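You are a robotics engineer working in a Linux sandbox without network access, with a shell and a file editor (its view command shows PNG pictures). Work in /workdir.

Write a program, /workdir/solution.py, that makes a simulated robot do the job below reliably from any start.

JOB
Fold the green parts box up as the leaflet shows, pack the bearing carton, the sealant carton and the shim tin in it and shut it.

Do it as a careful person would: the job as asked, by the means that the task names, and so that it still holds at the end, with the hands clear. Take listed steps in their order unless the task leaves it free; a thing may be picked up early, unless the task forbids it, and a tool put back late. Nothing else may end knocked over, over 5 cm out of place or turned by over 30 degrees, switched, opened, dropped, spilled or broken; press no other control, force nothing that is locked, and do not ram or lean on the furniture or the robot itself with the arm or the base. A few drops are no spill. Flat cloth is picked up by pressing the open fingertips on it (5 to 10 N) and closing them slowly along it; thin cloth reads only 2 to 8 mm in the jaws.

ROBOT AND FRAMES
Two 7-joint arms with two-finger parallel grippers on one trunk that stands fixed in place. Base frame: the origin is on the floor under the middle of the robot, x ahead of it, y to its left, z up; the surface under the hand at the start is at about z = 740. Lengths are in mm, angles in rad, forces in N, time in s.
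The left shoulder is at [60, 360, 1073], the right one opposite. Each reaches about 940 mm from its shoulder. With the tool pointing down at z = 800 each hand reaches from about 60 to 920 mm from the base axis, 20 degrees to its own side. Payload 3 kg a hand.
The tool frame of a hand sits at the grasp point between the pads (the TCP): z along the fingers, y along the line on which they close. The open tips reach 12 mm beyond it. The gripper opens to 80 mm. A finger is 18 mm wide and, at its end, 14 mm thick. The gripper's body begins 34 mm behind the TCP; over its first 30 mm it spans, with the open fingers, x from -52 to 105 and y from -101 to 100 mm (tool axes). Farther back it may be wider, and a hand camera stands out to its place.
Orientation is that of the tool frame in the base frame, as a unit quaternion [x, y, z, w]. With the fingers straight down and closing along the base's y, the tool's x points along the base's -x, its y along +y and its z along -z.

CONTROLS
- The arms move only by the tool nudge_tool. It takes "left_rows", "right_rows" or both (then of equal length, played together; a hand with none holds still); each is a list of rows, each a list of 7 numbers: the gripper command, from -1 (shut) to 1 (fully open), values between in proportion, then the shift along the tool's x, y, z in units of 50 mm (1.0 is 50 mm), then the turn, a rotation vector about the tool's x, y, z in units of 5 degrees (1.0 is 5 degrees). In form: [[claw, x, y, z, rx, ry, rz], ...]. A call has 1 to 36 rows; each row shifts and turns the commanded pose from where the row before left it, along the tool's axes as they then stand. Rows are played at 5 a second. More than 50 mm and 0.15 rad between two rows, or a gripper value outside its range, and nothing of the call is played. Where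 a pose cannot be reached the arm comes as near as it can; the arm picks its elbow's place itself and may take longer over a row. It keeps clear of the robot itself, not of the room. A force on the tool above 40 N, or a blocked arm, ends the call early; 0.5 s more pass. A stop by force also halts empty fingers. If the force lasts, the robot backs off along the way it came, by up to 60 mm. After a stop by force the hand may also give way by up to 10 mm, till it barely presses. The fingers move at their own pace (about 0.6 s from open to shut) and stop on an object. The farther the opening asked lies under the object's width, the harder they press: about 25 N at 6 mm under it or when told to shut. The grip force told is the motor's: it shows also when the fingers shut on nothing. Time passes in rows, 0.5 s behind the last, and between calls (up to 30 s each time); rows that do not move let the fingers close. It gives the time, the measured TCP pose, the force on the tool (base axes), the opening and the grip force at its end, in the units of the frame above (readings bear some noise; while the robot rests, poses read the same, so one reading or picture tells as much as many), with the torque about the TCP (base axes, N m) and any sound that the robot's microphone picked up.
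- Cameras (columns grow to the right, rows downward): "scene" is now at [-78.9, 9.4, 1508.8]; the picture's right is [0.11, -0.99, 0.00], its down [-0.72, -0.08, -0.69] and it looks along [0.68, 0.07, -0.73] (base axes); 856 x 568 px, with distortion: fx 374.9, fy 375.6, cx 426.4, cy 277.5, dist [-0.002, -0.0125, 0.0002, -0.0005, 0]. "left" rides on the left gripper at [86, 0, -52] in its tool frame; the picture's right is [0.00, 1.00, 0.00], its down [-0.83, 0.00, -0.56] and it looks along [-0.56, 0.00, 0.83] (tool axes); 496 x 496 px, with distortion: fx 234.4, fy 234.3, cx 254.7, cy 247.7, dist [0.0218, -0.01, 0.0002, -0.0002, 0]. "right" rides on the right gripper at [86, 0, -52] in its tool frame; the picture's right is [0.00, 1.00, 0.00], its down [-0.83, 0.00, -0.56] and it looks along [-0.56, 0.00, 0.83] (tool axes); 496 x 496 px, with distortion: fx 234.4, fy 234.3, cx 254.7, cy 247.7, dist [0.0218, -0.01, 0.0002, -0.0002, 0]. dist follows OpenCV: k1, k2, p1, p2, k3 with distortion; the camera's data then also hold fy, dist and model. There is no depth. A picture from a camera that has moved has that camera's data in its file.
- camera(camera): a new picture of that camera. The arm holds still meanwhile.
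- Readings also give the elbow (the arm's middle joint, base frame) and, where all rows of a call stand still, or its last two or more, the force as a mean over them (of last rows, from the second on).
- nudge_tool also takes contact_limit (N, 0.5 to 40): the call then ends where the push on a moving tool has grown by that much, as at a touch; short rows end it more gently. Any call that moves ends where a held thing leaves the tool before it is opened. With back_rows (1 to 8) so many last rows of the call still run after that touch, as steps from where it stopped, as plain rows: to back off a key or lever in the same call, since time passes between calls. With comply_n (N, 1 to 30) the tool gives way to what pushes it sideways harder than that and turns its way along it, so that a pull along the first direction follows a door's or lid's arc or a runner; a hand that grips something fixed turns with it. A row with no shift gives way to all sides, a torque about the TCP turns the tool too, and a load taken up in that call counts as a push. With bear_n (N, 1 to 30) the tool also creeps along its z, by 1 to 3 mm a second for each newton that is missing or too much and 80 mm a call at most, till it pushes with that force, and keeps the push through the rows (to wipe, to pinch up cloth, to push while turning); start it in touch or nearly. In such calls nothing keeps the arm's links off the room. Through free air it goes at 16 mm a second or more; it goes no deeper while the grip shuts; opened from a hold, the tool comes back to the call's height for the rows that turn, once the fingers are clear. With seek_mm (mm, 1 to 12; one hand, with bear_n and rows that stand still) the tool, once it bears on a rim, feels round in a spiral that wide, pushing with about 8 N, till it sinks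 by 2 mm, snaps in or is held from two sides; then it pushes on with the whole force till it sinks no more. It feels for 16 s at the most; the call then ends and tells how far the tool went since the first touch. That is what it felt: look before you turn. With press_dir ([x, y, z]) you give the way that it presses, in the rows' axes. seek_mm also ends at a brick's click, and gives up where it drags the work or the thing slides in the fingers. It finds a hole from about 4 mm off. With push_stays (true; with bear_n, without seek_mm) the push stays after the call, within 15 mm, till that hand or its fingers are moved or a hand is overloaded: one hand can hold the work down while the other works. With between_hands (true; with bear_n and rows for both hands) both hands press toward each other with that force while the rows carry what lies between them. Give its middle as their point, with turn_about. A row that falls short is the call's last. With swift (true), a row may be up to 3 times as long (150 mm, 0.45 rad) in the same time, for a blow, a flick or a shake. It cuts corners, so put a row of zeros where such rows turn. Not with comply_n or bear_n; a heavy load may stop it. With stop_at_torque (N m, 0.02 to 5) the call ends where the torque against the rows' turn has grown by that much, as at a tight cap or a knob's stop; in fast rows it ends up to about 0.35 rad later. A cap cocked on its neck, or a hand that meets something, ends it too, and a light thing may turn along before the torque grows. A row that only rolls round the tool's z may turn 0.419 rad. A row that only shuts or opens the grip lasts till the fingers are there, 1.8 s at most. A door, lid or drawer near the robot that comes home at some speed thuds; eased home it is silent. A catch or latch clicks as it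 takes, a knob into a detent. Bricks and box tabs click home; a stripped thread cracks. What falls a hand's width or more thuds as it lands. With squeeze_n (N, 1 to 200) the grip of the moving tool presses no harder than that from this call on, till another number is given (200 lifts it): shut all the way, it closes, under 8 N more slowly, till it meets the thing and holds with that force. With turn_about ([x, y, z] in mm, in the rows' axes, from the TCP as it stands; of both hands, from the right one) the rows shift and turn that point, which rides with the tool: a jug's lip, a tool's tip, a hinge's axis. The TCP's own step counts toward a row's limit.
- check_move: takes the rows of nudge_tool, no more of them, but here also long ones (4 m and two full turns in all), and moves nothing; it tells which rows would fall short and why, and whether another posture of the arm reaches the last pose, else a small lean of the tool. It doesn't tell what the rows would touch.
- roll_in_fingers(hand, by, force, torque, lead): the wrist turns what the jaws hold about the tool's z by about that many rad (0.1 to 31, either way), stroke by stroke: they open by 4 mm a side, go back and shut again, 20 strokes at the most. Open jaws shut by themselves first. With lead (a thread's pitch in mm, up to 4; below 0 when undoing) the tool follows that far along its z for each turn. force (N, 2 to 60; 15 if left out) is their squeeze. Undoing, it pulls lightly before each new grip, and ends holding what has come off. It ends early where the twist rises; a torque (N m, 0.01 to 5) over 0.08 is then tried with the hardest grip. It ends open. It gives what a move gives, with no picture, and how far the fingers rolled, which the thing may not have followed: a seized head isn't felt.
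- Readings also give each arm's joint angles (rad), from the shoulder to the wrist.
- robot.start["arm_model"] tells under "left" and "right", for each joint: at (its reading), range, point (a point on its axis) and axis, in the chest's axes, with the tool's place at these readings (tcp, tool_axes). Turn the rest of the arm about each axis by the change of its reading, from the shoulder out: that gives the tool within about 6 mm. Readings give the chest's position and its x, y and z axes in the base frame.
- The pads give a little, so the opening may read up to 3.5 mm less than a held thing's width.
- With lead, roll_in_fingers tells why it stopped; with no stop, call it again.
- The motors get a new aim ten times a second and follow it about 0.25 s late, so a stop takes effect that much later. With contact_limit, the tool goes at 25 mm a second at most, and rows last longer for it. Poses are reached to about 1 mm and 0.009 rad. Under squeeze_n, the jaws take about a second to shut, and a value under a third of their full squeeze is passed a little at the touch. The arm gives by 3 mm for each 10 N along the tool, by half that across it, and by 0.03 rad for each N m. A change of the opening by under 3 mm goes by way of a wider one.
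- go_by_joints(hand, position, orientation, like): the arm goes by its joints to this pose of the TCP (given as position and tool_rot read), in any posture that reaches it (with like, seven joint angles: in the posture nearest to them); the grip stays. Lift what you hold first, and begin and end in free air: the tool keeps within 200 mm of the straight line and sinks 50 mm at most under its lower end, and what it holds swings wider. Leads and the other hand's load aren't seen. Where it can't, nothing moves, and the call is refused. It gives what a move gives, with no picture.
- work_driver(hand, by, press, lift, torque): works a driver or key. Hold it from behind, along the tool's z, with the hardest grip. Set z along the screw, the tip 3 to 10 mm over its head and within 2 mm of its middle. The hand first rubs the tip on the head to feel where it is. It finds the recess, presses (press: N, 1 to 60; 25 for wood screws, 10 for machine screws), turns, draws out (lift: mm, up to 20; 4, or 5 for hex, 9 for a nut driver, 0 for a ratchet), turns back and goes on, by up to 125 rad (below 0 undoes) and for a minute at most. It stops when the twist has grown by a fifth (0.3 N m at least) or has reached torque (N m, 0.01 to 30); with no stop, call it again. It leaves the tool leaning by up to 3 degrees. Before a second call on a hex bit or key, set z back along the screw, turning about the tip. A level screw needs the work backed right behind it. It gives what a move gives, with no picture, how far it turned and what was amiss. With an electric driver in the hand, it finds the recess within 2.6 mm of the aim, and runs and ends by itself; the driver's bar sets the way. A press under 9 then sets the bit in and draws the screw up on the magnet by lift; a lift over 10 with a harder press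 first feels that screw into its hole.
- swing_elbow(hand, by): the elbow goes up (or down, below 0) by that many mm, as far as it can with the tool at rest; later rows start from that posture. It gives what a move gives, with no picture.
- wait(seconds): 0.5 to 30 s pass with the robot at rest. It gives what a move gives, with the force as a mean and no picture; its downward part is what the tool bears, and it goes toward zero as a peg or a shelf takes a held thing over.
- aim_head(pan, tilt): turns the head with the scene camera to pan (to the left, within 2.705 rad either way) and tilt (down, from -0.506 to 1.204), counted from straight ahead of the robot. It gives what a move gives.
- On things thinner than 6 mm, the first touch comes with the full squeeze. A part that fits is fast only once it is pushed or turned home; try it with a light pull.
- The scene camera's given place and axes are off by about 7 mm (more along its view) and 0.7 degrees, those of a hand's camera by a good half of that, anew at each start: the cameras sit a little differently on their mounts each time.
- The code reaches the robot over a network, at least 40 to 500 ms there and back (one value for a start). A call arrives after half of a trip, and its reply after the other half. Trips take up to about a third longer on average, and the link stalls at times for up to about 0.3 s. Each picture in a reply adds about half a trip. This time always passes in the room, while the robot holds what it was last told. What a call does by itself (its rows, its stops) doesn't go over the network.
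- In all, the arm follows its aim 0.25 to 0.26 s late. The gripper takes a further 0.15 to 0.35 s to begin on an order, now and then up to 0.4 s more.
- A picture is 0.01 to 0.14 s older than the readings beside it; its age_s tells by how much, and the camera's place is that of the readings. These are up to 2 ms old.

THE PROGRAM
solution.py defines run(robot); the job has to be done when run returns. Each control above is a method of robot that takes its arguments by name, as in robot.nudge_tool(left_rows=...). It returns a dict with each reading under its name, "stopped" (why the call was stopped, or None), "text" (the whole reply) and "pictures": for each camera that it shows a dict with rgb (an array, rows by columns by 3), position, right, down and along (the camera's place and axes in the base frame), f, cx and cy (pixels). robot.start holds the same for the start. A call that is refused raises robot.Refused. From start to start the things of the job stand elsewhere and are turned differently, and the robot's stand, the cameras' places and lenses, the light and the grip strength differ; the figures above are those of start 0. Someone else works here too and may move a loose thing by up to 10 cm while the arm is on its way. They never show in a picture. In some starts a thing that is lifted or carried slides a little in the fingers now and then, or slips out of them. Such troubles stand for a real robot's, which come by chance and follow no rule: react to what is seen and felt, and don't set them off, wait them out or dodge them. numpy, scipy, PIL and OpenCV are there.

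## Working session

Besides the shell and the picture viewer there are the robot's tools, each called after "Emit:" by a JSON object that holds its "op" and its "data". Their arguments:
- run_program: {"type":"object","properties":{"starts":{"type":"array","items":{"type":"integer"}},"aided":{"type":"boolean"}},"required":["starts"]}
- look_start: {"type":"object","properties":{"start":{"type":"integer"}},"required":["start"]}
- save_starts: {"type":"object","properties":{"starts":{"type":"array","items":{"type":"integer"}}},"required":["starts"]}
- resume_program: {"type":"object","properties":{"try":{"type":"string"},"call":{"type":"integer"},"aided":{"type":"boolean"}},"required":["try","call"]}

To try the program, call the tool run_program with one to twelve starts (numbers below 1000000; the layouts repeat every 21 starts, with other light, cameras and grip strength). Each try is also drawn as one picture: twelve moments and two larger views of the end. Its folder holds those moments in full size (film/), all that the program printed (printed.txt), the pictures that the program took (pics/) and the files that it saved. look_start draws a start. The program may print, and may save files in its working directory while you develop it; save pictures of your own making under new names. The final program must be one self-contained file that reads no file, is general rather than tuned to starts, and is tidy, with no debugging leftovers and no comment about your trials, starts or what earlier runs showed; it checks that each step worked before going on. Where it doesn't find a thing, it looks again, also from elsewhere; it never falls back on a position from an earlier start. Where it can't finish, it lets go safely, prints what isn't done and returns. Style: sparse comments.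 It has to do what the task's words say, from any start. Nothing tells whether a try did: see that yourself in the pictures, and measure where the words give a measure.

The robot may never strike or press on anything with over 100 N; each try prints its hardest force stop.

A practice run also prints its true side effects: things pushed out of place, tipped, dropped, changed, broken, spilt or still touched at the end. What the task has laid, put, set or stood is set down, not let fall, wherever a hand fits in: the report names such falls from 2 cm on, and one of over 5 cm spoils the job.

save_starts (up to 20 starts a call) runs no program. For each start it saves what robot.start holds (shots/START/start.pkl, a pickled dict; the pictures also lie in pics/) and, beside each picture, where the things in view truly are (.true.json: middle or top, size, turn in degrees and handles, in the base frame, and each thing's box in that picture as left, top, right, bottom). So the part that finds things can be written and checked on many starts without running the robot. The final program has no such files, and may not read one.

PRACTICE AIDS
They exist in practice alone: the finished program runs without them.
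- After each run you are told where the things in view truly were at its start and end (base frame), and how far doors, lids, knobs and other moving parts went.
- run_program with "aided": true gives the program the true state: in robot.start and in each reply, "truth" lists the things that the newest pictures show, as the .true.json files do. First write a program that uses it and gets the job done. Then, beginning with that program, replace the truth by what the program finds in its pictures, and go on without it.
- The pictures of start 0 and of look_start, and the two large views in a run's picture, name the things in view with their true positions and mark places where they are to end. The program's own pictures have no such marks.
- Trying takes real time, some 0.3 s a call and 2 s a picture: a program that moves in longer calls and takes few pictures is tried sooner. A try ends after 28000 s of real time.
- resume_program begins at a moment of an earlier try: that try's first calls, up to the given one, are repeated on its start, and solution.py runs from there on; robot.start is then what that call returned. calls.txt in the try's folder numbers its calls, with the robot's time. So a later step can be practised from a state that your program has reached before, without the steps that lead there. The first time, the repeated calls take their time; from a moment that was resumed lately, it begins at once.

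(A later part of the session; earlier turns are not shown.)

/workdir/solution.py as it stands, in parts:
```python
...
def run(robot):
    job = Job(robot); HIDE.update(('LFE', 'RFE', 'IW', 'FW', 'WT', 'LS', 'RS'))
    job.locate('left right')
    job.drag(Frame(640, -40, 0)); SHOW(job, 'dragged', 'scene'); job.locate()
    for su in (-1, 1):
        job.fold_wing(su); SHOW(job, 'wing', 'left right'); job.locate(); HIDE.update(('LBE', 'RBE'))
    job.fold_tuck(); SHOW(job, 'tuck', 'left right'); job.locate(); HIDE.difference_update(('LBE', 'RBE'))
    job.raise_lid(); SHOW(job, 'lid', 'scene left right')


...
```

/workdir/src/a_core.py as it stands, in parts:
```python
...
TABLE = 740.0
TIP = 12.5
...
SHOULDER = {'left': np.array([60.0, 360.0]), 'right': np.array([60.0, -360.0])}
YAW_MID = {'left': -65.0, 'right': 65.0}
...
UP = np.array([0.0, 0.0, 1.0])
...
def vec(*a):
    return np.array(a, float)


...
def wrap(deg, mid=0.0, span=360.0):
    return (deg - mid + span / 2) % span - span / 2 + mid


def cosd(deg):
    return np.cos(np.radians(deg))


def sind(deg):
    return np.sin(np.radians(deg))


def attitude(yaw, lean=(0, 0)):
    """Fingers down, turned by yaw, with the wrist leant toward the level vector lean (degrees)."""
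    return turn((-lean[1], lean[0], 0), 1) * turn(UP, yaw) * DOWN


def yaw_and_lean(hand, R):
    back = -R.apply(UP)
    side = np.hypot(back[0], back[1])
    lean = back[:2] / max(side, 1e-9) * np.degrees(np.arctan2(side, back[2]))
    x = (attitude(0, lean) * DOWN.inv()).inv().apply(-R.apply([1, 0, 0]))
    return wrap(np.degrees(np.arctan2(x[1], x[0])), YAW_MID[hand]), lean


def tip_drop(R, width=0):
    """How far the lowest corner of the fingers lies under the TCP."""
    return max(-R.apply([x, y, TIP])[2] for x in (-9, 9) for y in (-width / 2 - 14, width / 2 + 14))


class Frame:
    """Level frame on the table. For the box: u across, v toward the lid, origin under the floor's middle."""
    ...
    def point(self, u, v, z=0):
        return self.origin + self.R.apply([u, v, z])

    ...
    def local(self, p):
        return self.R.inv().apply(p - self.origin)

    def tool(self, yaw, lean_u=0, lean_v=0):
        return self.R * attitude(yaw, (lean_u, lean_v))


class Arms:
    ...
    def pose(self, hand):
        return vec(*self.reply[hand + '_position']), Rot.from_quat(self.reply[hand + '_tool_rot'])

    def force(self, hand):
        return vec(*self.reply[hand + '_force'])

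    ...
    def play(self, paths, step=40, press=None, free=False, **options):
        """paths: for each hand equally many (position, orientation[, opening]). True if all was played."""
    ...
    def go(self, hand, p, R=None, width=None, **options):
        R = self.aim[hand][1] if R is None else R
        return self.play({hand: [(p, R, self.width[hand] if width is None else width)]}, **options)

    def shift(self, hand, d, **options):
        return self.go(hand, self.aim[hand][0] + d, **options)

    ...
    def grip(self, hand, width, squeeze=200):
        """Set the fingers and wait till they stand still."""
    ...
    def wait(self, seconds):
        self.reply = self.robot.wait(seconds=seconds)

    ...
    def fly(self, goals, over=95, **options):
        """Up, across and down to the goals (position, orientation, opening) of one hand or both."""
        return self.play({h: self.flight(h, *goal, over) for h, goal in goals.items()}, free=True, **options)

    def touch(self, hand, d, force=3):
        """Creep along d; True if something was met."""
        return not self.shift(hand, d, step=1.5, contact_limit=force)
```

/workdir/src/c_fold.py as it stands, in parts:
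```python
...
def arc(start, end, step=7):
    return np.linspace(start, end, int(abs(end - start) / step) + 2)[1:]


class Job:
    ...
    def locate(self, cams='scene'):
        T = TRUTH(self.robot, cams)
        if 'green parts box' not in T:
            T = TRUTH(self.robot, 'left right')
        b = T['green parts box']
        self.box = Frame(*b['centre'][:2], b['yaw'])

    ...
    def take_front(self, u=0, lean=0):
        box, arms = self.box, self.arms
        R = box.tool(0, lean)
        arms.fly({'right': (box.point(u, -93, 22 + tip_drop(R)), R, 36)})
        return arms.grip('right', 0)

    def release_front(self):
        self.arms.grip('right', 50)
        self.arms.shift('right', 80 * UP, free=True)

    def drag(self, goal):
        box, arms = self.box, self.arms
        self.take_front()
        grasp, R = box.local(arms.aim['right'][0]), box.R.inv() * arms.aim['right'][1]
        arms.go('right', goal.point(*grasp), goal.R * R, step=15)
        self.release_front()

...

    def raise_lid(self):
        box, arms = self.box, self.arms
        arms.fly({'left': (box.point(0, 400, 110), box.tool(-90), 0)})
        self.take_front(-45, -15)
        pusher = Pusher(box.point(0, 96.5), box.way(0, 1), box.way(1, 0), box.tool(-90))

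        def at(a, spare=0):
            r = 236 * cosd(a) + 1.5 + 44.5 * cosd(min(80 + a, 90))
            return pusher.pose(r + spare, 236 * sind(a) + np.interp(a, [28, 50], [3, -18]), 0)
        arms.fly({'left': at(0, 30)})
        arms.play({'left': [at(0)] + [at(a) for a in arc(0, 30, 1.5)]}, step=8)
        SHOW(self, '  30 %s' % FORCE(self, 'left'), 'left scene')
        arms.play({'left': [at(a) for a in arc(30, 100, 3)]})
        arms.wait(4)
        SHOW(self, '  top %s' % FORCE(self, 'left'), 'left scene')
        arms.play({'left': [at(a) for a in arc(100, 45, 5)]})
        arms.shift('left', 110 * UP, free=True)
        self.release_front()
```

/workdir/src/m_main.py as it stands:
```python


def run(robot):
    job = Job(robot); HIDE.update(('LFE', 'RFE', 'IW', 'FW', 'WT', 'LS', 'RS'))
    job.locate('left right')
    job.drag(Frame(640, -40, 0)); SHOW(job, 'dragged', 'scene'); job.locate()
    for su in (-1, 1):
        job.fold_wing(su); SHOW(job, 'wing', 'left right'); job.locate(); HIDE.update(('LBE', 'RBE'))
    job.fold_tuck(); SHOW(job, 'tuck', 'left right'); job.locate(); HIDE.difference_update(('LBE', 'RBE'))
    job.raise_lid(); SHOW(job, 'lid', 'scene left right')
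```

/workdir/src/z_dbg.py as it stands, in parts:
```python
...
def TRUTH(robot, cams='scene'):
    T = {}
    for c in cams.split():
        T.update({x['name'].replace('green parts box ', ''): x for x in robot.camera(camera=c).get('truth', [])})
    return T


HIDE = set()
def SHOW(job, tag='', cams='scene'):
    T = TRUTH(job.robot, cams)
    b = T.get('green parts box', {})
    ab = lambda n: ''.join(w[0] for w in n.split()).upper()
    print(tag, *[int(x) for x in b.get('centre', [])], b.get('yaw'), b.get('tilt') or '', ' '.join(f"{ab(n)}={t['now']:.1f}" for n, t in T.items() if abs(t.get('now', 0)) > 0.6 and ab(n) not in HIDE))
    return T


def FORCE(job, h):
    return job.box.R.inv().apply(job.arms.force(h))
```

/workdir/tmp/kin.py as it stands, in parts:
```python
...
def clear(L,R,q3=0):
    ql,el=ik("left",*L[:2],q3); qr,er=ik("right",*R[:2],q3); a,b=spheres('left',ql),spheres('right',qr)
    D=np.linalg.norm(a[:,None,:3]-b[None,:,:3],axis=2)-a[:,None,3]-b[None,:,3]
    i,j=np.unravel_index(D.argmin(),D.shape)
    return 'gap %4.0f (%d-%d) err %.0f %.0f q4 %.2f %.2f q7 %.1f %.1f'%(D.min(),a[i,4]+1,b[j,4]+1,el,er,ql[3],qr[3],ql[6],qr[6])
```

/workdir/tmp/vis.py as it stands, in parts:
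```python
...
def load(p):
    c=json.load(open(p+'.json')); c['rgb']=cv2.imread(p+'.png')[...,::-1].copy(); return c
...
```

```bash
cd /workdir; cat runs/030_start10/printed.txt | head -20; cat tmp/lg.py; sed -n 150,200p runs/030_start10/calls.txt | cut -c1-150; ls runs/030_start10/pics | tr '\n' ' '
```

```text
dragged 640 -40 742 0.0  
  hold [-2.7 -1.4 27.5]
  prise [-6.3 -2.7 -1.9] [-1.9 -0.3 -2. ]
  rest 645 -41 742 1.0  LLW=13.5 LF=0.8 LBE=81.4 RBE=83.2
  heave [-5.4 -1.6 -1.1] [-4.8 -0.3 -2.3] 646 -41 742 1.0  LLW=45.9 LF=0.8 LBE=81.4 RBE=83.2
  top [-1.2  2.4  5.4] 680 -43 741 7.0  LLW=132.8 LF=0.8 LBE=81.4 RBE=83.2
wing 679 -43 742 7.0  LLW=78.4 LF=0.8 LBE=81.4 RBE=83.2
  hold [-3.4 -1.5 25.8]
  prise [ 7.1  1.2 -3. ] [ 2.   2.8 -3.4]
  rest 684 -40 742 9.0  RLW=10.3 LLW=78.4 LF=0.8
  heave [ 4.8 -0.6 -2. ] [ 2.5  1.3 -0.7] 686 -39 742 9.0  RLW=46.2 LLW=78.4 LF=0.8
  top [ 0.2 -0.7  5.4] 691 -37 742 11.0  RLW=139.1 LLW=78.4 LF=0.8
wing 690 -38 742 11.0  RLW=82.3 LLW=78.4 LF=0.7
  hold [-5.6 -1.  28.6]
  prise [-3.5  6.5  1.2] [-0.7  0.2  0.2]
  rest 690 -38 742 11.0  LF=16.5 RLW=82.3 LLW=78.4
  heave [-0.6  4.2  0.6] [ 0.3 -0.5 -0.6] 690 -38 742 11.0  LF=57.8 RLW=82.3 LLW=78.4
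  M 80 [81.0] [ 1.   3.2 -0.2]
  M 90 [90.1] [-0.3  3.2  0.5]
  M 100 [101.2] [0.2 2.4 0. ]
import json,sys,numpy as np
np.set_printoptions(precision=1,suppress=True,linewidth=220)
L=[json.loads(l) for l in open(sys.argv[1]+'/log.txt')]
idx=[i for i,r in enumerate(L) if r['stopped'] and 'as much as' not in r['text']]
n=int(sys.argv[2]) if len(sys.argv)>2 else 2
for i in idx:
    for r in L[max(i-n,0):i+2]:
        print('t%.0f'%r['t'],*[' '.join([h[0].upper(),str(np.array(r[h+'_position'])),str(np.array(r[h+'_force'])),str(np.round(r[h+'_joint angles'],2).tolist())]) for h in('left','right')],'STOP' if r['stopped'] else '')
    print(L[i]['text'].split('\n')[0][:300]); print()
150 330.8 s nudge_tool
151 331.0 s camera
152 333.8 s nudge_tool
153 335.2 s nudge_tool
154 335.6 s camera
155 336.1 s camera
156 336.6 s camera
157 337.1 s camera
158 339.3 s nudge_tool
159 341.6 s nudge_tool
160 343.2 s nudge_tool
161 346.5 s nudge_tool
162 348.5 s nudge_tool
163 349.9 s nudge_tool
164 350.3 s camera
165 350.9 s camera
166 354.2 s nudge_tool
167 358.1 s nudge_tool
168 359.5 s nudge_tool
169 362.2 s nudge_tool
170 364.6 s nudge_tool
171 366.1 s nudge_tool
172 367.5 s nudge_tool
173 374.7 s nudge_tool
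174 376.5 s nudge_tool
175 376.9 s camera
176 378.3 s nudge_tool
177 384.1 s nudge_tool
178 384.5 s camera
179 388.3 s nudge_tool
180 397.2 s wait
181 397.5 s camera
182 400.3 s nudge_tool
183 401.6 s nudge_tool
184 403.0 s nudge_tool
185 403.4 s camera
186 403.9 s camera
187 404.4 s camera
188 407.0 s nudge_tool
189 409.1 s nudge_tool
190 410.5 s nudge_tool
191 413.2 s nudge_tool
192 415.6 s nudge_tool
193 417.0 s nudge_tool
194 419.2 s nudge_tool
195 426.4 s nudge_tool
196 428.3 s nudge_tool
197 428.7 s camera
198 430.1 s nudge_tool
199 435.9 s nudge_tool
200 436.3 s camera
190_right.json 190_right.png 191_left.json 191_left.png 192_right.json 192_right.png 200_scene.json 200_scene.png 201_scene.json 201_scene.png 212_right.json 212_right.png 215_right.json 215_right.png 219_right.json 219_right.png 223_left.json 223_left.png 224_right.json 224_right.png 225_scene.json 225_scene.png 236_left.json 236_left.png 239_left.json 239_left.png 242_left.json 242_left.png 247_left.json 247_left.png 248_right.json 248_right.png 249_scene.json 249_scene.png 260_left.json 260_left.png 263_left.json 263_left.png 267_left.json 267_left.png 270_left.json 270_left.png 273_left.json 273_left.png 277_left.json 277_left.png 280_left.json 280_left.png 283_left.json 283_left.png 286_left.json 286_left.png 289_left.json 289_left.png 292_left.json 292_left.png 296_left.json 296_left.png 299_left.json 299_left.png 302_left.json 302_left.png 306_left.json 306_left.png 307_right.json 307_right.png 308_scene.json 308_scene.png 315_left.json 315_left.png 316_scene.json 316_scene.png 319_left.json 319_left.png 320_scene.json 320_scene.png 325_scene.json 325_scene.png 326_left.json 326_left.png 327_right.json 327_right.png 
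```

View /workdir/runs/030_start10/film.png

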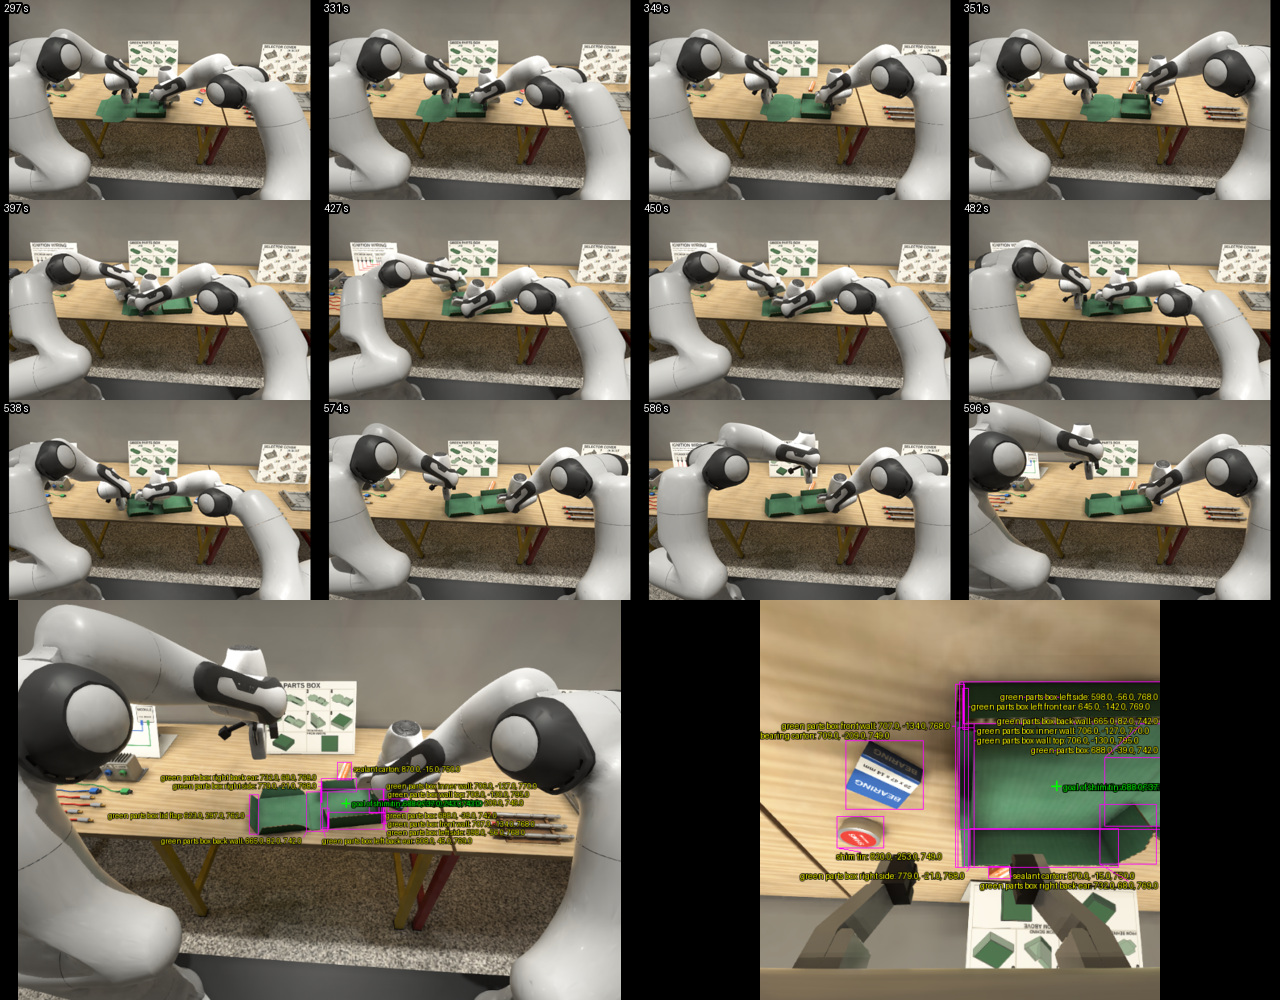

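```bash
cd /workdir; cat > tmp/ll.py <<'E'
import json,sys,numpy as np
np.set_printoptions(precision=1,suppress=True,linewidth=220)
L=[json.loads(l) for l in open(sys.argv[1]+'/log.txt')]
a,b=float(sys.argv[2]),float(sys.argv[3])
for r in L:
    if a<=r['t']<=b:
        print('t%.0f'%r['t'],*[' '.join([h[0].upper(),str(np.array(r[h+'_position'])),str(np.array(r[h+'_force'])),'w%.0f'%r[h+'_grip_width']]) for h in('left','right')],'STOP' if r['stopped'] else '')
E
python3 tmp/ll.py runs/030_start10 355 455
```

```text
t358 L [676.4 267.8 771.7] [ 0.3 -0.2  0.5] w0 R [480.7 133.5 850.6] [0.2 0.7 0.2] w0 
t360 L [674.9 268.6 760.3] [-0.4  0.9  0.8] w0 R [480.9 133.5 850.5] [-0.2  0.3  0.3] w0 
t362 L [674.8 268.5 757.1] [-2.7 -1.4 27.5] w0 R [480.4 133.3 850.8] [ 0.1  0.3 -0.1] w0 
t365 L [674.8 268.5 757.1] [-2.4 -1.9 26.6] w0 R [491.2 205.1 761.1] [ 0.2 -0.6  0.7] w0 
t366 L [674.8 268.5 757.1] [-1.6 -2.7 26.7] w0 R [491.1 205.7 754.2] [-0.2  0.4  0.3] w0 
t368 L [674.8 268.5 757.1] [-3.3 -2.2 27.1] w0 R [497.9 205.8 752.4] [ 0.6  0.2 -0.4] w0 
t375 L [674.9 268.5 757.1] [-2.5 -1.7 26.9] w0 R [507.5 200.2 775.3] [-6.3 -2.7 -1.9] w0 
t376 L [674.9 268.5 757.1] [-1.7 -1.8 26.9] w0 R [500.4 201.5 759.5] [-0.2  0.5  0.5] w0 
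t378 L [674.9 268.5 757.1] [-3.1 -1.8 27. ] w0 R [501.3 200.8 757.1] [0.1 0.4 0.3] w0 
t384 L [674.9 268.5 757.1] [-0.7 -1.8 26. ] w0 R [513.6 201.  780.3] [-5.4 -1.6 -1.1] w0 
t388 L [674.9 268.5 757.1] [-0.2 -1.1 28.3] w0 R [576.6 184.5 779.9] [-1.1  2.5  5.9] w0 
t400 L [674.9 268.6 757.1] [ 0.1 -2.3 27.2] w0 R [521.4 201.3 778.3] [-0.6  0.3 -0.8] w0 
t402 L [674.9 268.6 757.1] [ 0.1 -2.3 27.4] w0 R [522.2 201.8 833.9] [-0.1  0.  -0.6] w0 
t403 L [670.8 271.  839.2] [-0.5  0.  -0.9] w0 R [522.9 202.1 833.2] [0.5 0.6 1.3] w0 
t407 L [798.5 286.6 848.9] [ 0.1 -0.7  0. ] w0 R [522.7 201.9 833.5] [-0.6  0.  -0.4] w0 
t409 L [798.5 286.5 849.3] [0.1 0.  0.4] w0 R [606.9 170.5 770. ] [-0.8  0.6  1. ] w0 
t410 L [798.7 286.5 849.2] [ 0.1  0.4 -0.6] w0 R [607.9 170.3 760.5] [-0.1  0.4 -0.7] w0 
t413 L [798.4 286.5 849.9] [ 0.5 -0.2  0.7] w0 R [608.5 170.3 757.1] [-3.2 -1.9 25.8] w0 
t416 L [792.4 248.5 761.4] [ 0.6  0.6 -0.2] w0 R [608.5 170.4 757.1] [-3.2 -1.7 28. ] w0 
t417 L [791.7 249.9 754.6] [-0.1  0.1 -0.1] w0 R [608.5 170.4 757.1] [-3.1 -3.3 28.3] w0 
t419 L [785.3 249.1 752.4] [-3.1 -0.6  3.4] w0 R [608.5 170.4 757.1] [-3.1 -2.2 27.6] w0 
t426 L [775.9 256.4 773.9] [ 6.9  2.1 -3. ] w0 R [608.5 170.4 757.1] [-3.9 -3.2 28.1] w0 
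t428 L [784.  252.3 758.7] [ 0.2 -0.1 -0.9] w0 R [608.5 170.4 757.1] [-3.2 -2.6 29.1] w0 
t430 L [783.4 252.9 757.4] [0.4 0.3 0.1] w0 R [608.5 170.4 757.1] [-3.8 -2.  27.2] w0 
t436 L [767.7 253.  781.9] [ 4.8  0.  -2. ] w0 R [608.5 170.4 757.1] [-3.2 -2.5 28.9] w0 
t440 L [709.1 253.3 778.7] [0.5 0.1 7. ] w0 R [608.5 170.4 757.1] [-3.9 -1.9 28.3] w0 
t452 L [764.4 249.9 778.7] [ 0.1 -0.6 -0.3] w0 R [608.6 170.5 757.1] [-5.  -2.5 28.7] w0 
t454 L [763.8 250.3 834. ] [ 0.9 -0.7  0.2] w0 R [608.6 170.5 757.1] [-3.2 -3.2 28.5] w0 
```

```bash
cd /workdir; cat tmp/mont.py; python3 tmp/mont.py runs/030_start10/pics/212_right.png runs/030_start10/pics/215_right.png runs/030_start10/pics/219_right.png runs/030_start10/pics/236_left.png runs/030_start10/pics/239_left.png runs/030_start10/pics/242_left.png
```

```text
import cv2,numpy as np,sys
def mont(files,cols,scale=1,out='tmp/m.png',labels=None):
    ims=[cv2.imread(f) if isinstance(f,str) else f for f in files]
    ims=[cv2.resize(i,None,fx=scale,fy=scale,interpolation=cv2.INTER_AREA if scale<1 else cv2.INTER_CUBIC) for i in ims]
    h=max(i.shape[0] for i in ims);w=max(i.shape[1] for i in ims)
    rows=(len(ims)+cols-1)//cols
    M=np.zeros((rows*h,cols*w,3),np.uint8)
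    for k,i in enumerate(ims):
        M[k//cols*h:k//cols*h+i.shape[0],k%cols*w:k%cols*w+i.shape[1]]=i
        cv2.putText(M,str(labels[k] if labels else k),(k%cols*w+3,k//cols*h+16),0,0.55,(0,0,255),2)
    cv2.imwrite(out,M)
```

```bash
cd /workdir; cat tmp/kin.py; ls shots | tr '\n' ' '; ls shots/0/pics; python3 - <<'E'
import json,glob,numpy as np
for s in range(20):
    T={}
    for f in glob.glob(f'shots/{s}/pics/*.true.json'):
        d=json.load(open(f))
        for t in (d if isinstance(d,list) else d.get('things',d)): T[t['name']]=t
    b=T['green parts box']; out=f"{s:2d} box {b['centre'][0]:.0f} {b['centre'][1]:4.0f} {b['yaw']:3.0f} |"
    for n in ('bearing carton','sealant carton','shim tin'):
        t=T.get(n)
        if not t: out+=' --- |'; continue
        c=np.array(t['centre'][:2]); r=c-[60,-360]; l=c-[60,360]
        rel=(t['yaw']-np.degrees(np.arctan2(r[1],r[0]))+90)%180-90
        out+=f" {n[:4]} {c[0]:.0f} {c[1]:4.0f} R{np.linalg.norm(r):.0f} L{np.linalg.norm(l):4.0f} rel{rel:4.0f} |"
    print(out)
print(T['sealant carton'])
E
```

```text
import numpy as np
from scipy.spatial.transform import Rotation as Rot
from scipy.optimize import least_squares
DH=[(0,0,0),(0,0,-90),(0,316,90),(82.5,0,90),(-82.5,384,-90),(0,0,90),(88,0,90)]
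LO=np.array([-2.86,-1.73,-2.86,-3.037,-2.86,0.018,-2.86]);HI=np.array([2.86,1.73,2.86,-0.105,2.86,3.717,2.86])
def fk(q):
    T=np.eye(4); T[:3,3]=[60,-360,1073]; out=[]
    for (a,d,al),t in zip(DH,q):
        al=np.radians(al); c,s,ca,sa=np.cos(t),np.sin(t),np.cos(al),np.sin(al)
        T=T@np.array([[c,-s,0,a],[s*ca,c*ca,-sa,-sa*d],[s*sa,c*sa,ca,ca*d],[0,0,0,1]]); out.append(T)
    H=np.eye(4); H[:3,:3]=Rot.from_euler('z',135,degrees=True).as_matrix(); H[2,3]=207
    return out+[T@H]
M=np.diag([1,-1,1.])
SPH={4:[(0,55,0,60),(0,75,0,60),(0,0,-220,60),(0,50,-180,50),(0,80,-140,32),(0,85,-110,32),(0,90,-80,32),(0,95,-50,32)],
     5:[(0,0,0,55),(88,35,0,50),(88,-10,0,50)],6:[(0,0,70,48),(40,40,85,25)],
     7:[(0,y,z,24) for y in(-80,-40,0,40,80) for z in(-56,-80)]+[(88,0,-62,22),(55,0,-70,16),(-38,0,-66,22),(0,0,0,15)],3:[(0,0,20,55),(-80,95,0,60),(0,0,60,55)]}
def ik(h,p,R,q3=0):
    R=R.as_matrix(); p=np.array(p,float)
    if h=='left': p=M@p; R=M@R@M
    def f(q):
        T=fk(q)[-1]
        return np.r_[T[:3,3]-p,300*Rot.from_matrix(R.T@T[:3,:3]).as_rotvec(),3*(q[2]-q3)]
    best=None
    for q7 in(0.8,-1.5,2.5):
        r=least_squares(f,[0.5,0.8,0,-1.3,0,2.1,q7],bounds=(LO,HI))
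        if best is None or r.cost<best.cost: best=r
        if r.cost<1: break
    return best.x,np.linalg.norm(f(best.x)[:6])
def spheres(h,q):
    F=fk(q); S=np.array([np.r_[F[k][:3,:3]@s[:3]+F[k][:3,3],s[3],k] for k in SPH for s in np.array(SPH[k],float)])
    if h=='left': S[:,1]*=-1
    return S
def clear(L,R,q3=0):
    ql,el=ik("left",*L[:2],q3); qr,er=ik("right",*R[:2],q3); a,b=spheres('left',ql),spheres('right',qr)
    D=np.linalg.norm(a[:,None,:3]-b[None,:,:3],axis=2)-a[:,None,3]-b[None,:,3]
    i,j=np.unravel_index(D.argmin(),D.shape)
    return 'gap %4.0f (%d-%d) err %.0f %.0f q4 %.2f %.2f q7 %.1f %.1f'%(D.min(),a[i,4]+1,b[j,4]+1,el,er,ql[3],qr[3],ql[6],qr[6])
0 1 10 11 12 13 14 15 16 17 18 19 2 3 4 5 6 7 8 9 000_left.json
000_left.png
000_left.true.json
000_right.json
000_right.png
000_right.true.json
000_scene.json
000_scene.png
000_scene.true.json
 0 box 683  203 -16 | bear 581  -30 R617 L 651 rel  88 | seal 765  -95 R753 L 839 rel  50 | shim 614 -155 R591 L 756 rel  11 |
 1 box 653  104 -15 | bear 791 -126 R768 L 878 rel  -9 | seal 621 -254 R571 L 832 rel  13 | shim 682 -146 R658 L 802 rel -50 |
 2 box 682  163   4 | bear 619 -213 R578 L 801 rel -14 | seal 574  -72 R589 L 671 rel  53 | shim 826 -283 R770 L1000 rel -21 |
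 3 box 713   41  -1 | bear 582 -162 R558 L 738 rel   7 | seal 629 -271 R576 L 850 rel  27 | shim 930 -207 R883 L1038 rel -15 |
 4 box 718  161  -8 | bear 707 -130 R687 L 812 rel  28 | seal 818 -137 R790 L 906 rel -51 | shim 815 -269 R760 L 983 rel -27 |
 5 box 704  273  19 | bear 578   50 R661 L 604 rel -13 | seal 726  -88 R719 L 803 rel  37 | shim 903  -90 R885 L 956 rel  28 |
 6 box 707  368   6 | bear 634   63 R713 L 646 rel  46 | seal 850   75 R902 L 840 rel -42 | shim 755  -35 R767 L 799 rel  40 |
 7 box 677  252 -18 | bear 627    6 R675 L 668 rel  18 | seal 759 -120 R739 L 848 rel  22 | shim 715    4 R749 L 745 rel  31 |
 8 box 662  212  20 | bear 658 -197 R620 L 817 rel -57 | seal 797 -155 R765 L 899 rel -87 | shim 569  -96 R573 L 683 rel -59 |
 9 box 657  243  10 | bear 821  -80 R811 L 879 rel   7 | seal 632  -89 R633 L 727 rel  87 | shim 729  -87 R723 L 805 rel  45 |
10 box 645  199  -2 | bear 709 -209 R666 L 863 rel  49 | seal 870  -15 R880 L 893 rel -37 | shim 820 -253 R767 L 976 rel   7 |
11 box 731  233   7 | bear 734  -72 R733 L 801 rel  36 | seal 570 -160 R548 L 728 rel  67 | shim 642  -54 R658 L 714 rel -74 |
12 box 747  283  -5 | bear 616  -78 R623 L 708 rel  16 | seal 755  -84 R748 L 825 rel  22 | shim 756   32 R799 L 769 rel  15 |
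13 box 700  177  13 | bear 737 -258 R685 L 917 rel -12 | seal 842 -138 R813 L 927 rel -39 | shim 639  -94 R637 L 736 rel -15 |
14 box 720  140  -7 | bear 663 -193 R626 L 818 rel  -3 | seal 536  -19 R586 L 608 rel  51 | shim 793 -182 R754 L 912 rel  14 |
15 box 719  216  -2 | bear 764 -140 R738 L 863 rel  63 | seal 882  -72 R871 L 929 rel -38 | shim 661 -195 R623 L 818 rel  71 |
16 box 672  168  15 | bear 735 -124 R715 L 831 rel -33 | seal 585 -222 R543 L 784 rel -60 | shim 887 -165 R850 L 980 rel  71 |
17 box 721  313   0 | bear 710  -45 R722 L 766 rel  19 | seal 862  -66 R854 L 908 rel  18 | shim 759   72 R822 L 756 rel -90 |
18 box 662  396  -1 | bear 882  -38 R883 L 913 rel -29 | seal 604  -45 R629 L 678 rel -49 | shim 777   24 R813 L 792 rel -72 |
19 box 690  216  23 | bear 620  -81 R626 L 713 rel   2 | seal 735 -230 R687 L 897 rel -74 | shim 775  -49 R780 L 824 rel  80 |
{'name': 'sealant carton', 'centre': [735.0, -230.0, 750.0], 'size': [115.0, 32.0, 21.0], 'yaw': -63.0, 'tilt': 0, 'foot_top_z': [740.0, 761.0], 'box': [1, 251, 60, 288]}
```

```bash
cd /workdir; sed -n 255,290p runs/030_start10/calls.txt | tr '\n' ';'; python3 tmp/ll.py runs/030_start10 545 600; cat build.sh; python3 - <<'E'
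import pickle
s=pickle.load(open('shots/10/start.pkl','rb'))
print([k for k in s]); print({k:(v if k!='rgb' else v.shape) for k,v in s['pictures']['left'].items()})
E
```

```text
255 542.7 s wait;256 543.0 s camera;257 544.6 s nudge_tool;258 547.5 s wait;259 547.9 s camera;260 550.3 s nudge_tool;261 552.3 s nudge_tool;262 553.9 s nudge_tool;263 554.3 s camera;264 554.9 s camera;265 555.4 s camera;266 558.2 s nudge_tool;267 561.5 s nudge_tool;268 563.5 s nudge_tool;269 565.2 s nudge_tool;270 567.5 s nudge_tool;271 573.4 s nudge_tool;272 573.7 s camera;273 574.3 s camera;274 580.1 s nudge_tool;275 584.9 s wait;276 585.3 s camera;277 585.8 s camera;278 589.2 s nudge_tool;279 590.7 s nudge_tool;280 592.8 s nudge_tool;281 594.0 s nudge_tool;282 594.4 s camera;283 594.9 s camera;284 595.4 s camera;t550 L [619.  323.3 774.2] [-0.2 -0.6  0.9] w0 R [653.  158.3 756. ] [-1.9 -0.8 27.3] w0 
t552 L [619.  322.4 843.6] [-0.5  0.1 -0.2] w0 R [653.1 158.3 756. ] [-2.  -1.2 27.9] w0 
t554 L [619.4 322.4 843.3] [-0.1 -0.1  0. ] w0 R [650.7 156.6 834. ] [-0.4 -0.7  0.3] w0 
t558 L [613.6 353.1 849.8] [-0.4  0.2 -0.1] w0 R [650.6 156.8 833.7] [ 0.5 -0.2  0.3] w0 
t562 L [613.1 353.2 850.2] [-0.8 -0.7  0.6] w0 R [ 660.4 -139.1  776.7] [-0.7  0.5  0.9] w36 
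t564 L [613.1 353.2 850.2] [-0.1  0.7 -0.7] w0 R [ 660.5 -139.2  776.5] [-0.4  0.4  0.2] w9 
t565 L [613.1 353.2 850.2] [0.8 0.9 1. ] w0 R [ 660.5 -139.2  776.5] [ 0.1  0.6 -0.8] w9 
t568 L [617.5 333.1 757.4] [-0.6 -0.5 -0.5] w0 R [ 660.2 -139.2  776.8] [-0.5 -0.3  0. ] w9 
t573 L [629.2 268.6 871. ] [ 0.9  0.5 -0.9] w0 R [ 660.5 -139.   776.5] [-0.1  0.4 -0.2] w9 
t580 L [676.1  27.8 967.6] [ 0.6 -0.3 -0.4] w0 R [ 660.5 -139.1  776.6] [ 0.   0.1 -0.5] w9 
t589 L [635.1 231.7 905.7] [ 0.2  0.1 -0.1] w0 R [ 660.5 -139.2  776.5] [-0.8  0.4  0.2] w9 
t591 L [ 635.1  233.1 1017.5] [0.7 0.  1. ] w0 R [ 660.6 -139.2  776.7] [1.  0.7 0. ] w9 
t593 L [ 635.1  233.1 1017.1] [ 0.2 -0.4 -0.5] w0 R [ 660.4 -139.2  776.5] [ 0.2  0.1 -0.8] w50 
t594 L [ 635.3  232.9 1017. ] [-0.5 -0.8  0.2] w0 R [ 662.4 -140.9  856. ] [ 0.1 -0.7 -0.4] w50 
cd /workdir; cat src/a_core.py src/c_fold.py src/m_main.py src/z_dbg.py > solution.py; python3 -m py_compile solution.py
['stopped', 'text', 't', 'left_position', 'left_tool_rot', 'left_force', 'left_ft_torque', 'left_grip_width', 'left_grasp_force', 'left_joint angles', 'left_elbow', 'right_position', 'right_tool_rot', 'right_force', 'right_ft_torque', 'right_grip_width', 'right_grasp_force', 'right_joint angles', 'right_elbow', 'chest position', 'chest axes', 'head pan, tilt', 'pictures', 'arm_model']
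{'position': array([ 408.4,  235.5, 1040.5]), 'right': array([ 1.e-03,  1.e+00, -8.e-04]), 'down': array([ 8.276e-01, -4.000e-04,  5.614e-01]), 'along': array([ 0.5614, -0.0013, -0.8276]), 'f': 234.4, 'cx': 254.7, 'cy': 247.7, 'fy': 234.3, 'dist': array([ 0.0218, -0.01  ,  0.0002, -0.0002,  0.    ]), 'model': 'radial', 'age_s': 0.035, 'rgb': (496, 496, 3)}
```

```bash
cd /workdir
cat > src/d_pack.py <<'E'


class Block(Frame):
    """An upright block on the table: a thing to pack, or something to keep clear of."""

    def __init__(self, x, y, yaw, size):
        super().__init__(x, y, yaw)
        self.size = vec(*size)

    def gap(self, points):
        out = np.abs(self.local(points) - [0, 0, self.size[2] / 2]) - self.size / 2
        return (np.linalg.norm(np.maximum(out, 0), axis=1) + np.minimum(out[:, :2].max(axis=1), 0) * (out[:, 2] < 0)).min()

    def rim(self):
        t = np.linspace(-0.5, 0.5, 9)
        return self.origin + self.R.apply(np.array([(a, b, 0.1) for a in t for b in t if max(abs(a), abs(b)) == 0.5]) * self.size)


def hand_hull(width):
    fingers = [(x, s * (width / 2 + y), z) for x in (-9, 9) for s in (-1, 1) for y, z in ((0, TIP), (14, TIP), (14, -7), (26, -25))]
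    body = [(x, y, -34) for x in (-20, 20) for y in np.linspace(-102, 102, 9)]
    mounts = [(x, y, -46) for x in (-55, -35, 50, 72, 105) for y in (-15, 15)]
    wrist = [(r * cosd(a), r * sind(a), z) for r, z in ((50, -100), (60, -150), (140, -190)) for a in range(0, 360, 30)]
    return np.array(fingers + body + mounts + wrist, float)


def in_reach(hand, p, R, spare=5):
    """Whether the arm is long enough for this pose and the wrist has roll left."""
    axis = R.apply(UP)
    d = np.append(SHOULDER[hand], 1073) - (p - 207 * axis)
    along = d @ axis
    bearing = np.degrees(np.arctan2(-d[1], -d[0]))
    roll = wrap(yaw_and_lean(hand, R)[0] - bearing - (45 if hand == 'right' else -45))
    return np.hypot(along, np.linalg.norm(d - along * axis) - 88) < 719 - spare and abs(roll) < 154


class Packer:
    """Moves the three things."""
    SIZES = {'sealant carton': (115, 32, 21), 'bearing carton': (52, 52, 19), 'shim tin': (53, 53, 19)}
    PLACES = {'sealant carton': (42, 0), 'bearing carton': (-28, 30), 'shim tin': (-28, -36)}
    GRIP_Z = 8

    def __init__(self, arms):
        self.arms = arms
        self.things = {}
        self.fixed = []

    def find(self):
        T = TRUTH(self.arms.robot, 'scene right')
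        self.things.update({n: Block(*T[n]['centre'][:2], T[n]['yaw'], s) for n, s in self.SIZES.items() if n in T})

    def others(self, name):
        return [t for n, t in self.things.items() if n != name] + self.fixed

    def grasp(self, hand, name, thing, upright=False):
        """The best grasp (position, orientation, opening), or None."""
        length, width, _ = thing.size
        step = 15 if name == 'shim tin' else 90 if length == width else 180
        slack = 0 if name == 'shim tin' else length / 2 - 14
        inward = SHOULDER[hand] - thing.origin[:2]
        options = []
        for yaw in thing.yaw + np.arange(0, 360, step):
            x, y = vec(cosd(yaw), sind(yaw)), vec(-sind(yaw), cosd(yaw))
            x, y = x * np.sign(x @ inward), y * np.sign(y @ inward)
            for lean, side, off in [(0, 0, 0)] if upright else product((0, 10, 20, 28, 35, 40, 45), (0, 5, 9), {0, slack / 2, slack}):
                for spare in (26, 14):
                    cost = lean + 4 * side + off / 3 + (26 - spare) * 2 + abs(wrap(yaw - YAW_MID[hand])) / 30
                    options.append((cost, yaw, lean * x + side * y, np.append(off * x, 0), min(width + spare, 80)))
        for _, yaw, lean, off, opening in sorted(options, key=lambda o: o[0]):
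            R = attitude(yaw, lean)
            p = thing.origin + off + UP * (TIP + self.GRIP_Z if not lean.any() else 4 + tip_drop(R, opening))
            if in_reach(hand, p, R):
                hull = p + R.apply(hand_hull(opening))
                if hull[:, 2].min() > TABLE + 3.5 and all(t.gap(hull) > 4 for t in self.others(name)):
                    return p, R, opening

    def take(self, hand, name, grasp):
        arms = self.arms
        p, R, opening = grasp
        arms.fly({hand: (p + 22 * UP, R, opening)})
        if not arms.go(hand, p, step=4, contact_limit=6):
            return False
        return abs(arms.grip(hand, 0) - self.SIZES[name][1]) < 5

    def set_down(self, hand, p, name):
        arms = self.arms
        arms.go(hand, p + 14 * UP, step=12, free=True)
        touched = arms.touch(hand, -17 * UP, 2.5)
        print('  down', touched, arms.pose(hand)[0] - p, arms.force(hand))
        arms.grip(hand, self.SIZES[name][1] + 10)
        arms.shift(hand, 75 * UP, free=True)

    def pack(self, name, box):
        arms, thing = self.arms, self.things[name]
        grasp = self.grasp('right', name, thing, True)
        print(name, self.take('right', name, grasp), arms.opening('right'))
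        arms.shift('right', 20 * UP)
        arms.wait(4)
        print('  weight', arms.force('right'))
        goal = box.point(*self.PLACES[name], 3 + TIP + self.GRIP_Z)
        arms.fly({'right': (goal + 62 * UP, box.tool(90), 0)}, over=73, step=25)
        self.set_down('right', goal, name)
E
sed -i 's/^import cv2$/from itertools import product\n\nimport cv2/' src/a_core.py
python3 - <<'E'
s=open('src/c_fold.py').read()
i=s.index('    def raise_lid(self):')
s=s[:i]+'''    def lid_pose(self, angle, reach, lean):
        """The open left hand with its nearer finger on the lid, reach from the crease; angle 0 is flat open, 180 shut."""
        wall = min(angle - 6, 90)
        R = self.box.tool(0, 0, lean)
        normal = self.box.way(0, sind(angle), -cosd(angle))
        p = self.box.point(0, 96.5 + 53.1 * cosd(wall) + reach * cosd(angle), 1.5 + 53.1 * sind(wall) + reach * sind(angle))
        p = p + 1.5 * normal - R.apply([0, -54, TIP])
        return p + max(0, -R.apply([0, 14, 0]) @ normal) * normal, R, 80

    def lift_lid(self):
        box, arms = self.box, self.arms

        def at(angle, flap, r=30):
            way = vec(0, 96.5, 1.5) + 236 * vec(0, cosd(angle), sind(angle)) + r * vec(0, cosd(angle + flap), sind(angle + flap))
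            return box.point(*way), box.tool(0, 0, 90 - angle - flap)
        arms.fly({'left': (*at(0, 70, 70), 30)})
        self.take_front(-45, -15)
        arms.play({'left': [at(0, 70)]}, step=10)
        print('  pinch', arms.grip('left', 0), FORCE(self, 'left'))
        arms.play({'left': [at(a, np.interp(a, [0, 65], [70, 55])) for a in arc(0, 65, 4)]})
        arms.wait(4)
        SHOW(self, '  lifted %s' % FORCE(self, 'left'), 'left scene')
        arms.play({'left': [at(a, 63) for a in arc(65, 40, 4)]})
        arms.grip('left', 30)
        arms.play({'left': [at(40, 63, 70)]}, free=True)
        SHOW(self, '  rest', 'left scene')
        arms.play({'left': [(box.point(0, 360, 240), box.tool(0, 0, 35), 80), self.lid_pose(33, 225, 35), self.lid_pose(28, 170, 35)]}, free=True)
        arms.play({'left': [self.lid_pose(a, 170, np.interp(a, [60, 90], [35, 25])) for a in arc(28, 98, 4)]})
        arms.wait(8)
        SHOW(self, '  up %s' % FORCE(self, 'left'), 'left scene')
        arms.play({'left': [self.lid_pose(a, 170, np.interp(a, [60, 90], [35, 25])) for a in arc(98, 42, 5)]})
        self.release_front()

    def shut_lid(self):
        box, arms = self.box, self.arms

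        def lid(e):
            return self.lid_pose(180 - e, min(168, 82.5 / cosd(min(e, 89))), np.interp(e, [90, 120], [25, 35]))

        def flap(e, angle, r):
            R = box.tool(90, 0, -25)
            hinge = vec(0, 96.5 - 183 * cosd(e), 54.6 + 183 * sind(e))
            p = hinge + r * vec(0, -cosd(e - angle), sind(e - angle)) + 1.5 * vec(0, sind(e - angle), cosd(e - angle))
            return box.point(*p) - R.apply([-9, 0, TIP]), R, 0
        self.take_front(-45, -15)
        arms.play({'left': [lid(e) for e in arc(138, 80, 5)]})
        SHOW(self, '  80 %s' % FORCE(self, 'left'), 'left scene')
        arms.grip('right', 44)
        arms.play({'right': [(arms.aim['right'][0] + 45 * UP, arms.aim['right'][1]), (box.point(0, -200, 110), box.tool(45, 0, -12), 0), (box.point(0, -175, 105), box.tool(90, 0, -25), 0)]}, free=True)
        last = 80
        for e in (60, 52, 46, 40, 30, 18):
            arms.play({'left': [lid(a) for a in arc(last, e, 2)]}, contact_limit=12)
            SHOW(self, '  %d %s' % (e, FORCE(self, 'left')), 'left right')
            last = e
        arms.play({'right': [flap(18, a, 32) for a in arc(35, 104, 6)]}, contact_limit=10)
        SHOW(self, '  flap %s %s' % (FORCE(self, 'left'), FORCE(self, 'right')), 'left right')
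        arms.play({'left': [lid(e) for e in arc(18, 11, 1)], 'right': [flap(e, 104, np.interp(e, [11, 18], [20, 32])) for e in arc(18, 11, 1)]})
        SHOW(self, '  in %s %s' % (FORCE(self, 'left'), FORCE(self, 'right')), 'left right')
        arms.shift('right', box.way(0, -25, 30))
        SHOW(self, '  free %s' % FORCE(self, 'left'), 'left right')
        arms.play({'left': [lid(e) for e in arc(11, 0, 1)]}, contact_limit=12)
        SHOW(self, '  shut %s' % FORCE(self, 'left'), 'left right')
        arms.wait(10)
        arms.shift('left', box.way(0, 20, 80))
        SHOW(self, '  off', 'left right scene')
        arms.wait(20)
'''
open('src/c_fold.py','w').write(s)
E
cat > src/m_main.py <<'E'


def run(robot):
    job = Job(robot); HIDE.update(('LFE', 'RFE', 'IW', 'FW', 'WT'))
    job.locate('left right')
    job.drag(Frame(640, -20, 0)); job.locate()
    job.lift_lid(); SHOW(job, 'lid', 'scene left right'); job.locate()
    packer = Packer(job.arms); packer.find()
    for n in ('bearing carton', 'shim tin'):
        packer.pack(n, job.box)
    job.locate(); SHOW(job, 'packed', 'scene left right')
    job.shut_lid(); SHOW(job, 'end', 'scene left right')
E
echo 'cd /workdir; cat src/a_core.py src/c_fold.py src/d_pack.py src/m_main.py src/z_dbg.py > solution.py; python3 -m py_compile solution.py' > build.sh; sh build.sh
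cat > tmp/k2.py <<'E'
import sys; sys.path[:0]=['.','tmp']
from solution import *
from kin import clear
class J(Job):
    def __init__(s): s.box=Frame(640,-20,0)
j=J(); b=j.box
R=b.tool(0,-15); pin=(b.point(-45,-93,22+tip_drop(R)),R)
for a in (28,60,98,100): print(a,clear(j.lid_pose(a,170,np.interp(a,[60,90],[35,25])),pin))
def at(angle, flap, r=30):
    way = vec(0, 96.5, 1.5) + 236 * vec(0, cosd(angle), sind(angle)) + r * vec(0, cosd(angle + flap), sind(angle + flap))
    return b.point(*way), b.tool(0, 0, 90 - angle - flap)
print(clear(at(65,55),pin))
for e in (60,18,0): print(e,clear(j.lid_pose(180-e,82.5/cosd(e),25),(b.point(0,-98,85),b.tool(90,0,-25))))
E
python3 tmp/k2.py
```

```text
28 gap  291 (8-8) err 0 0 q4 -2.00 -2.16 q7 0.0 1.8
60 gap  246 (8-8) err 0 0 q4 -2.05 -2.16 q7 0.2 1.8
98 gap  131 (8-6) err 0 0 q4 -1.98 -2.16 q7 0.7 1.8
100 gap  126 (8-6) err 0 0 q4 -1.97 -2.16 q7 0.7 1.8
gap  114 (5-6) err 0 0 q4 -1.73 -2.16 q7 1.5 1.8
60 gap   55 (8-5) err 0 0 q4 -1.90 -1.96 q7 0.7 -1.1
18 gap   51 (5-5) err 0 0 q4 -1.86 -1.96 q7 0.6 -1.1
0 gap   51 (5-5) err 0 0 q4 -1.84 -1.96 q7 0.5 -1.1
```

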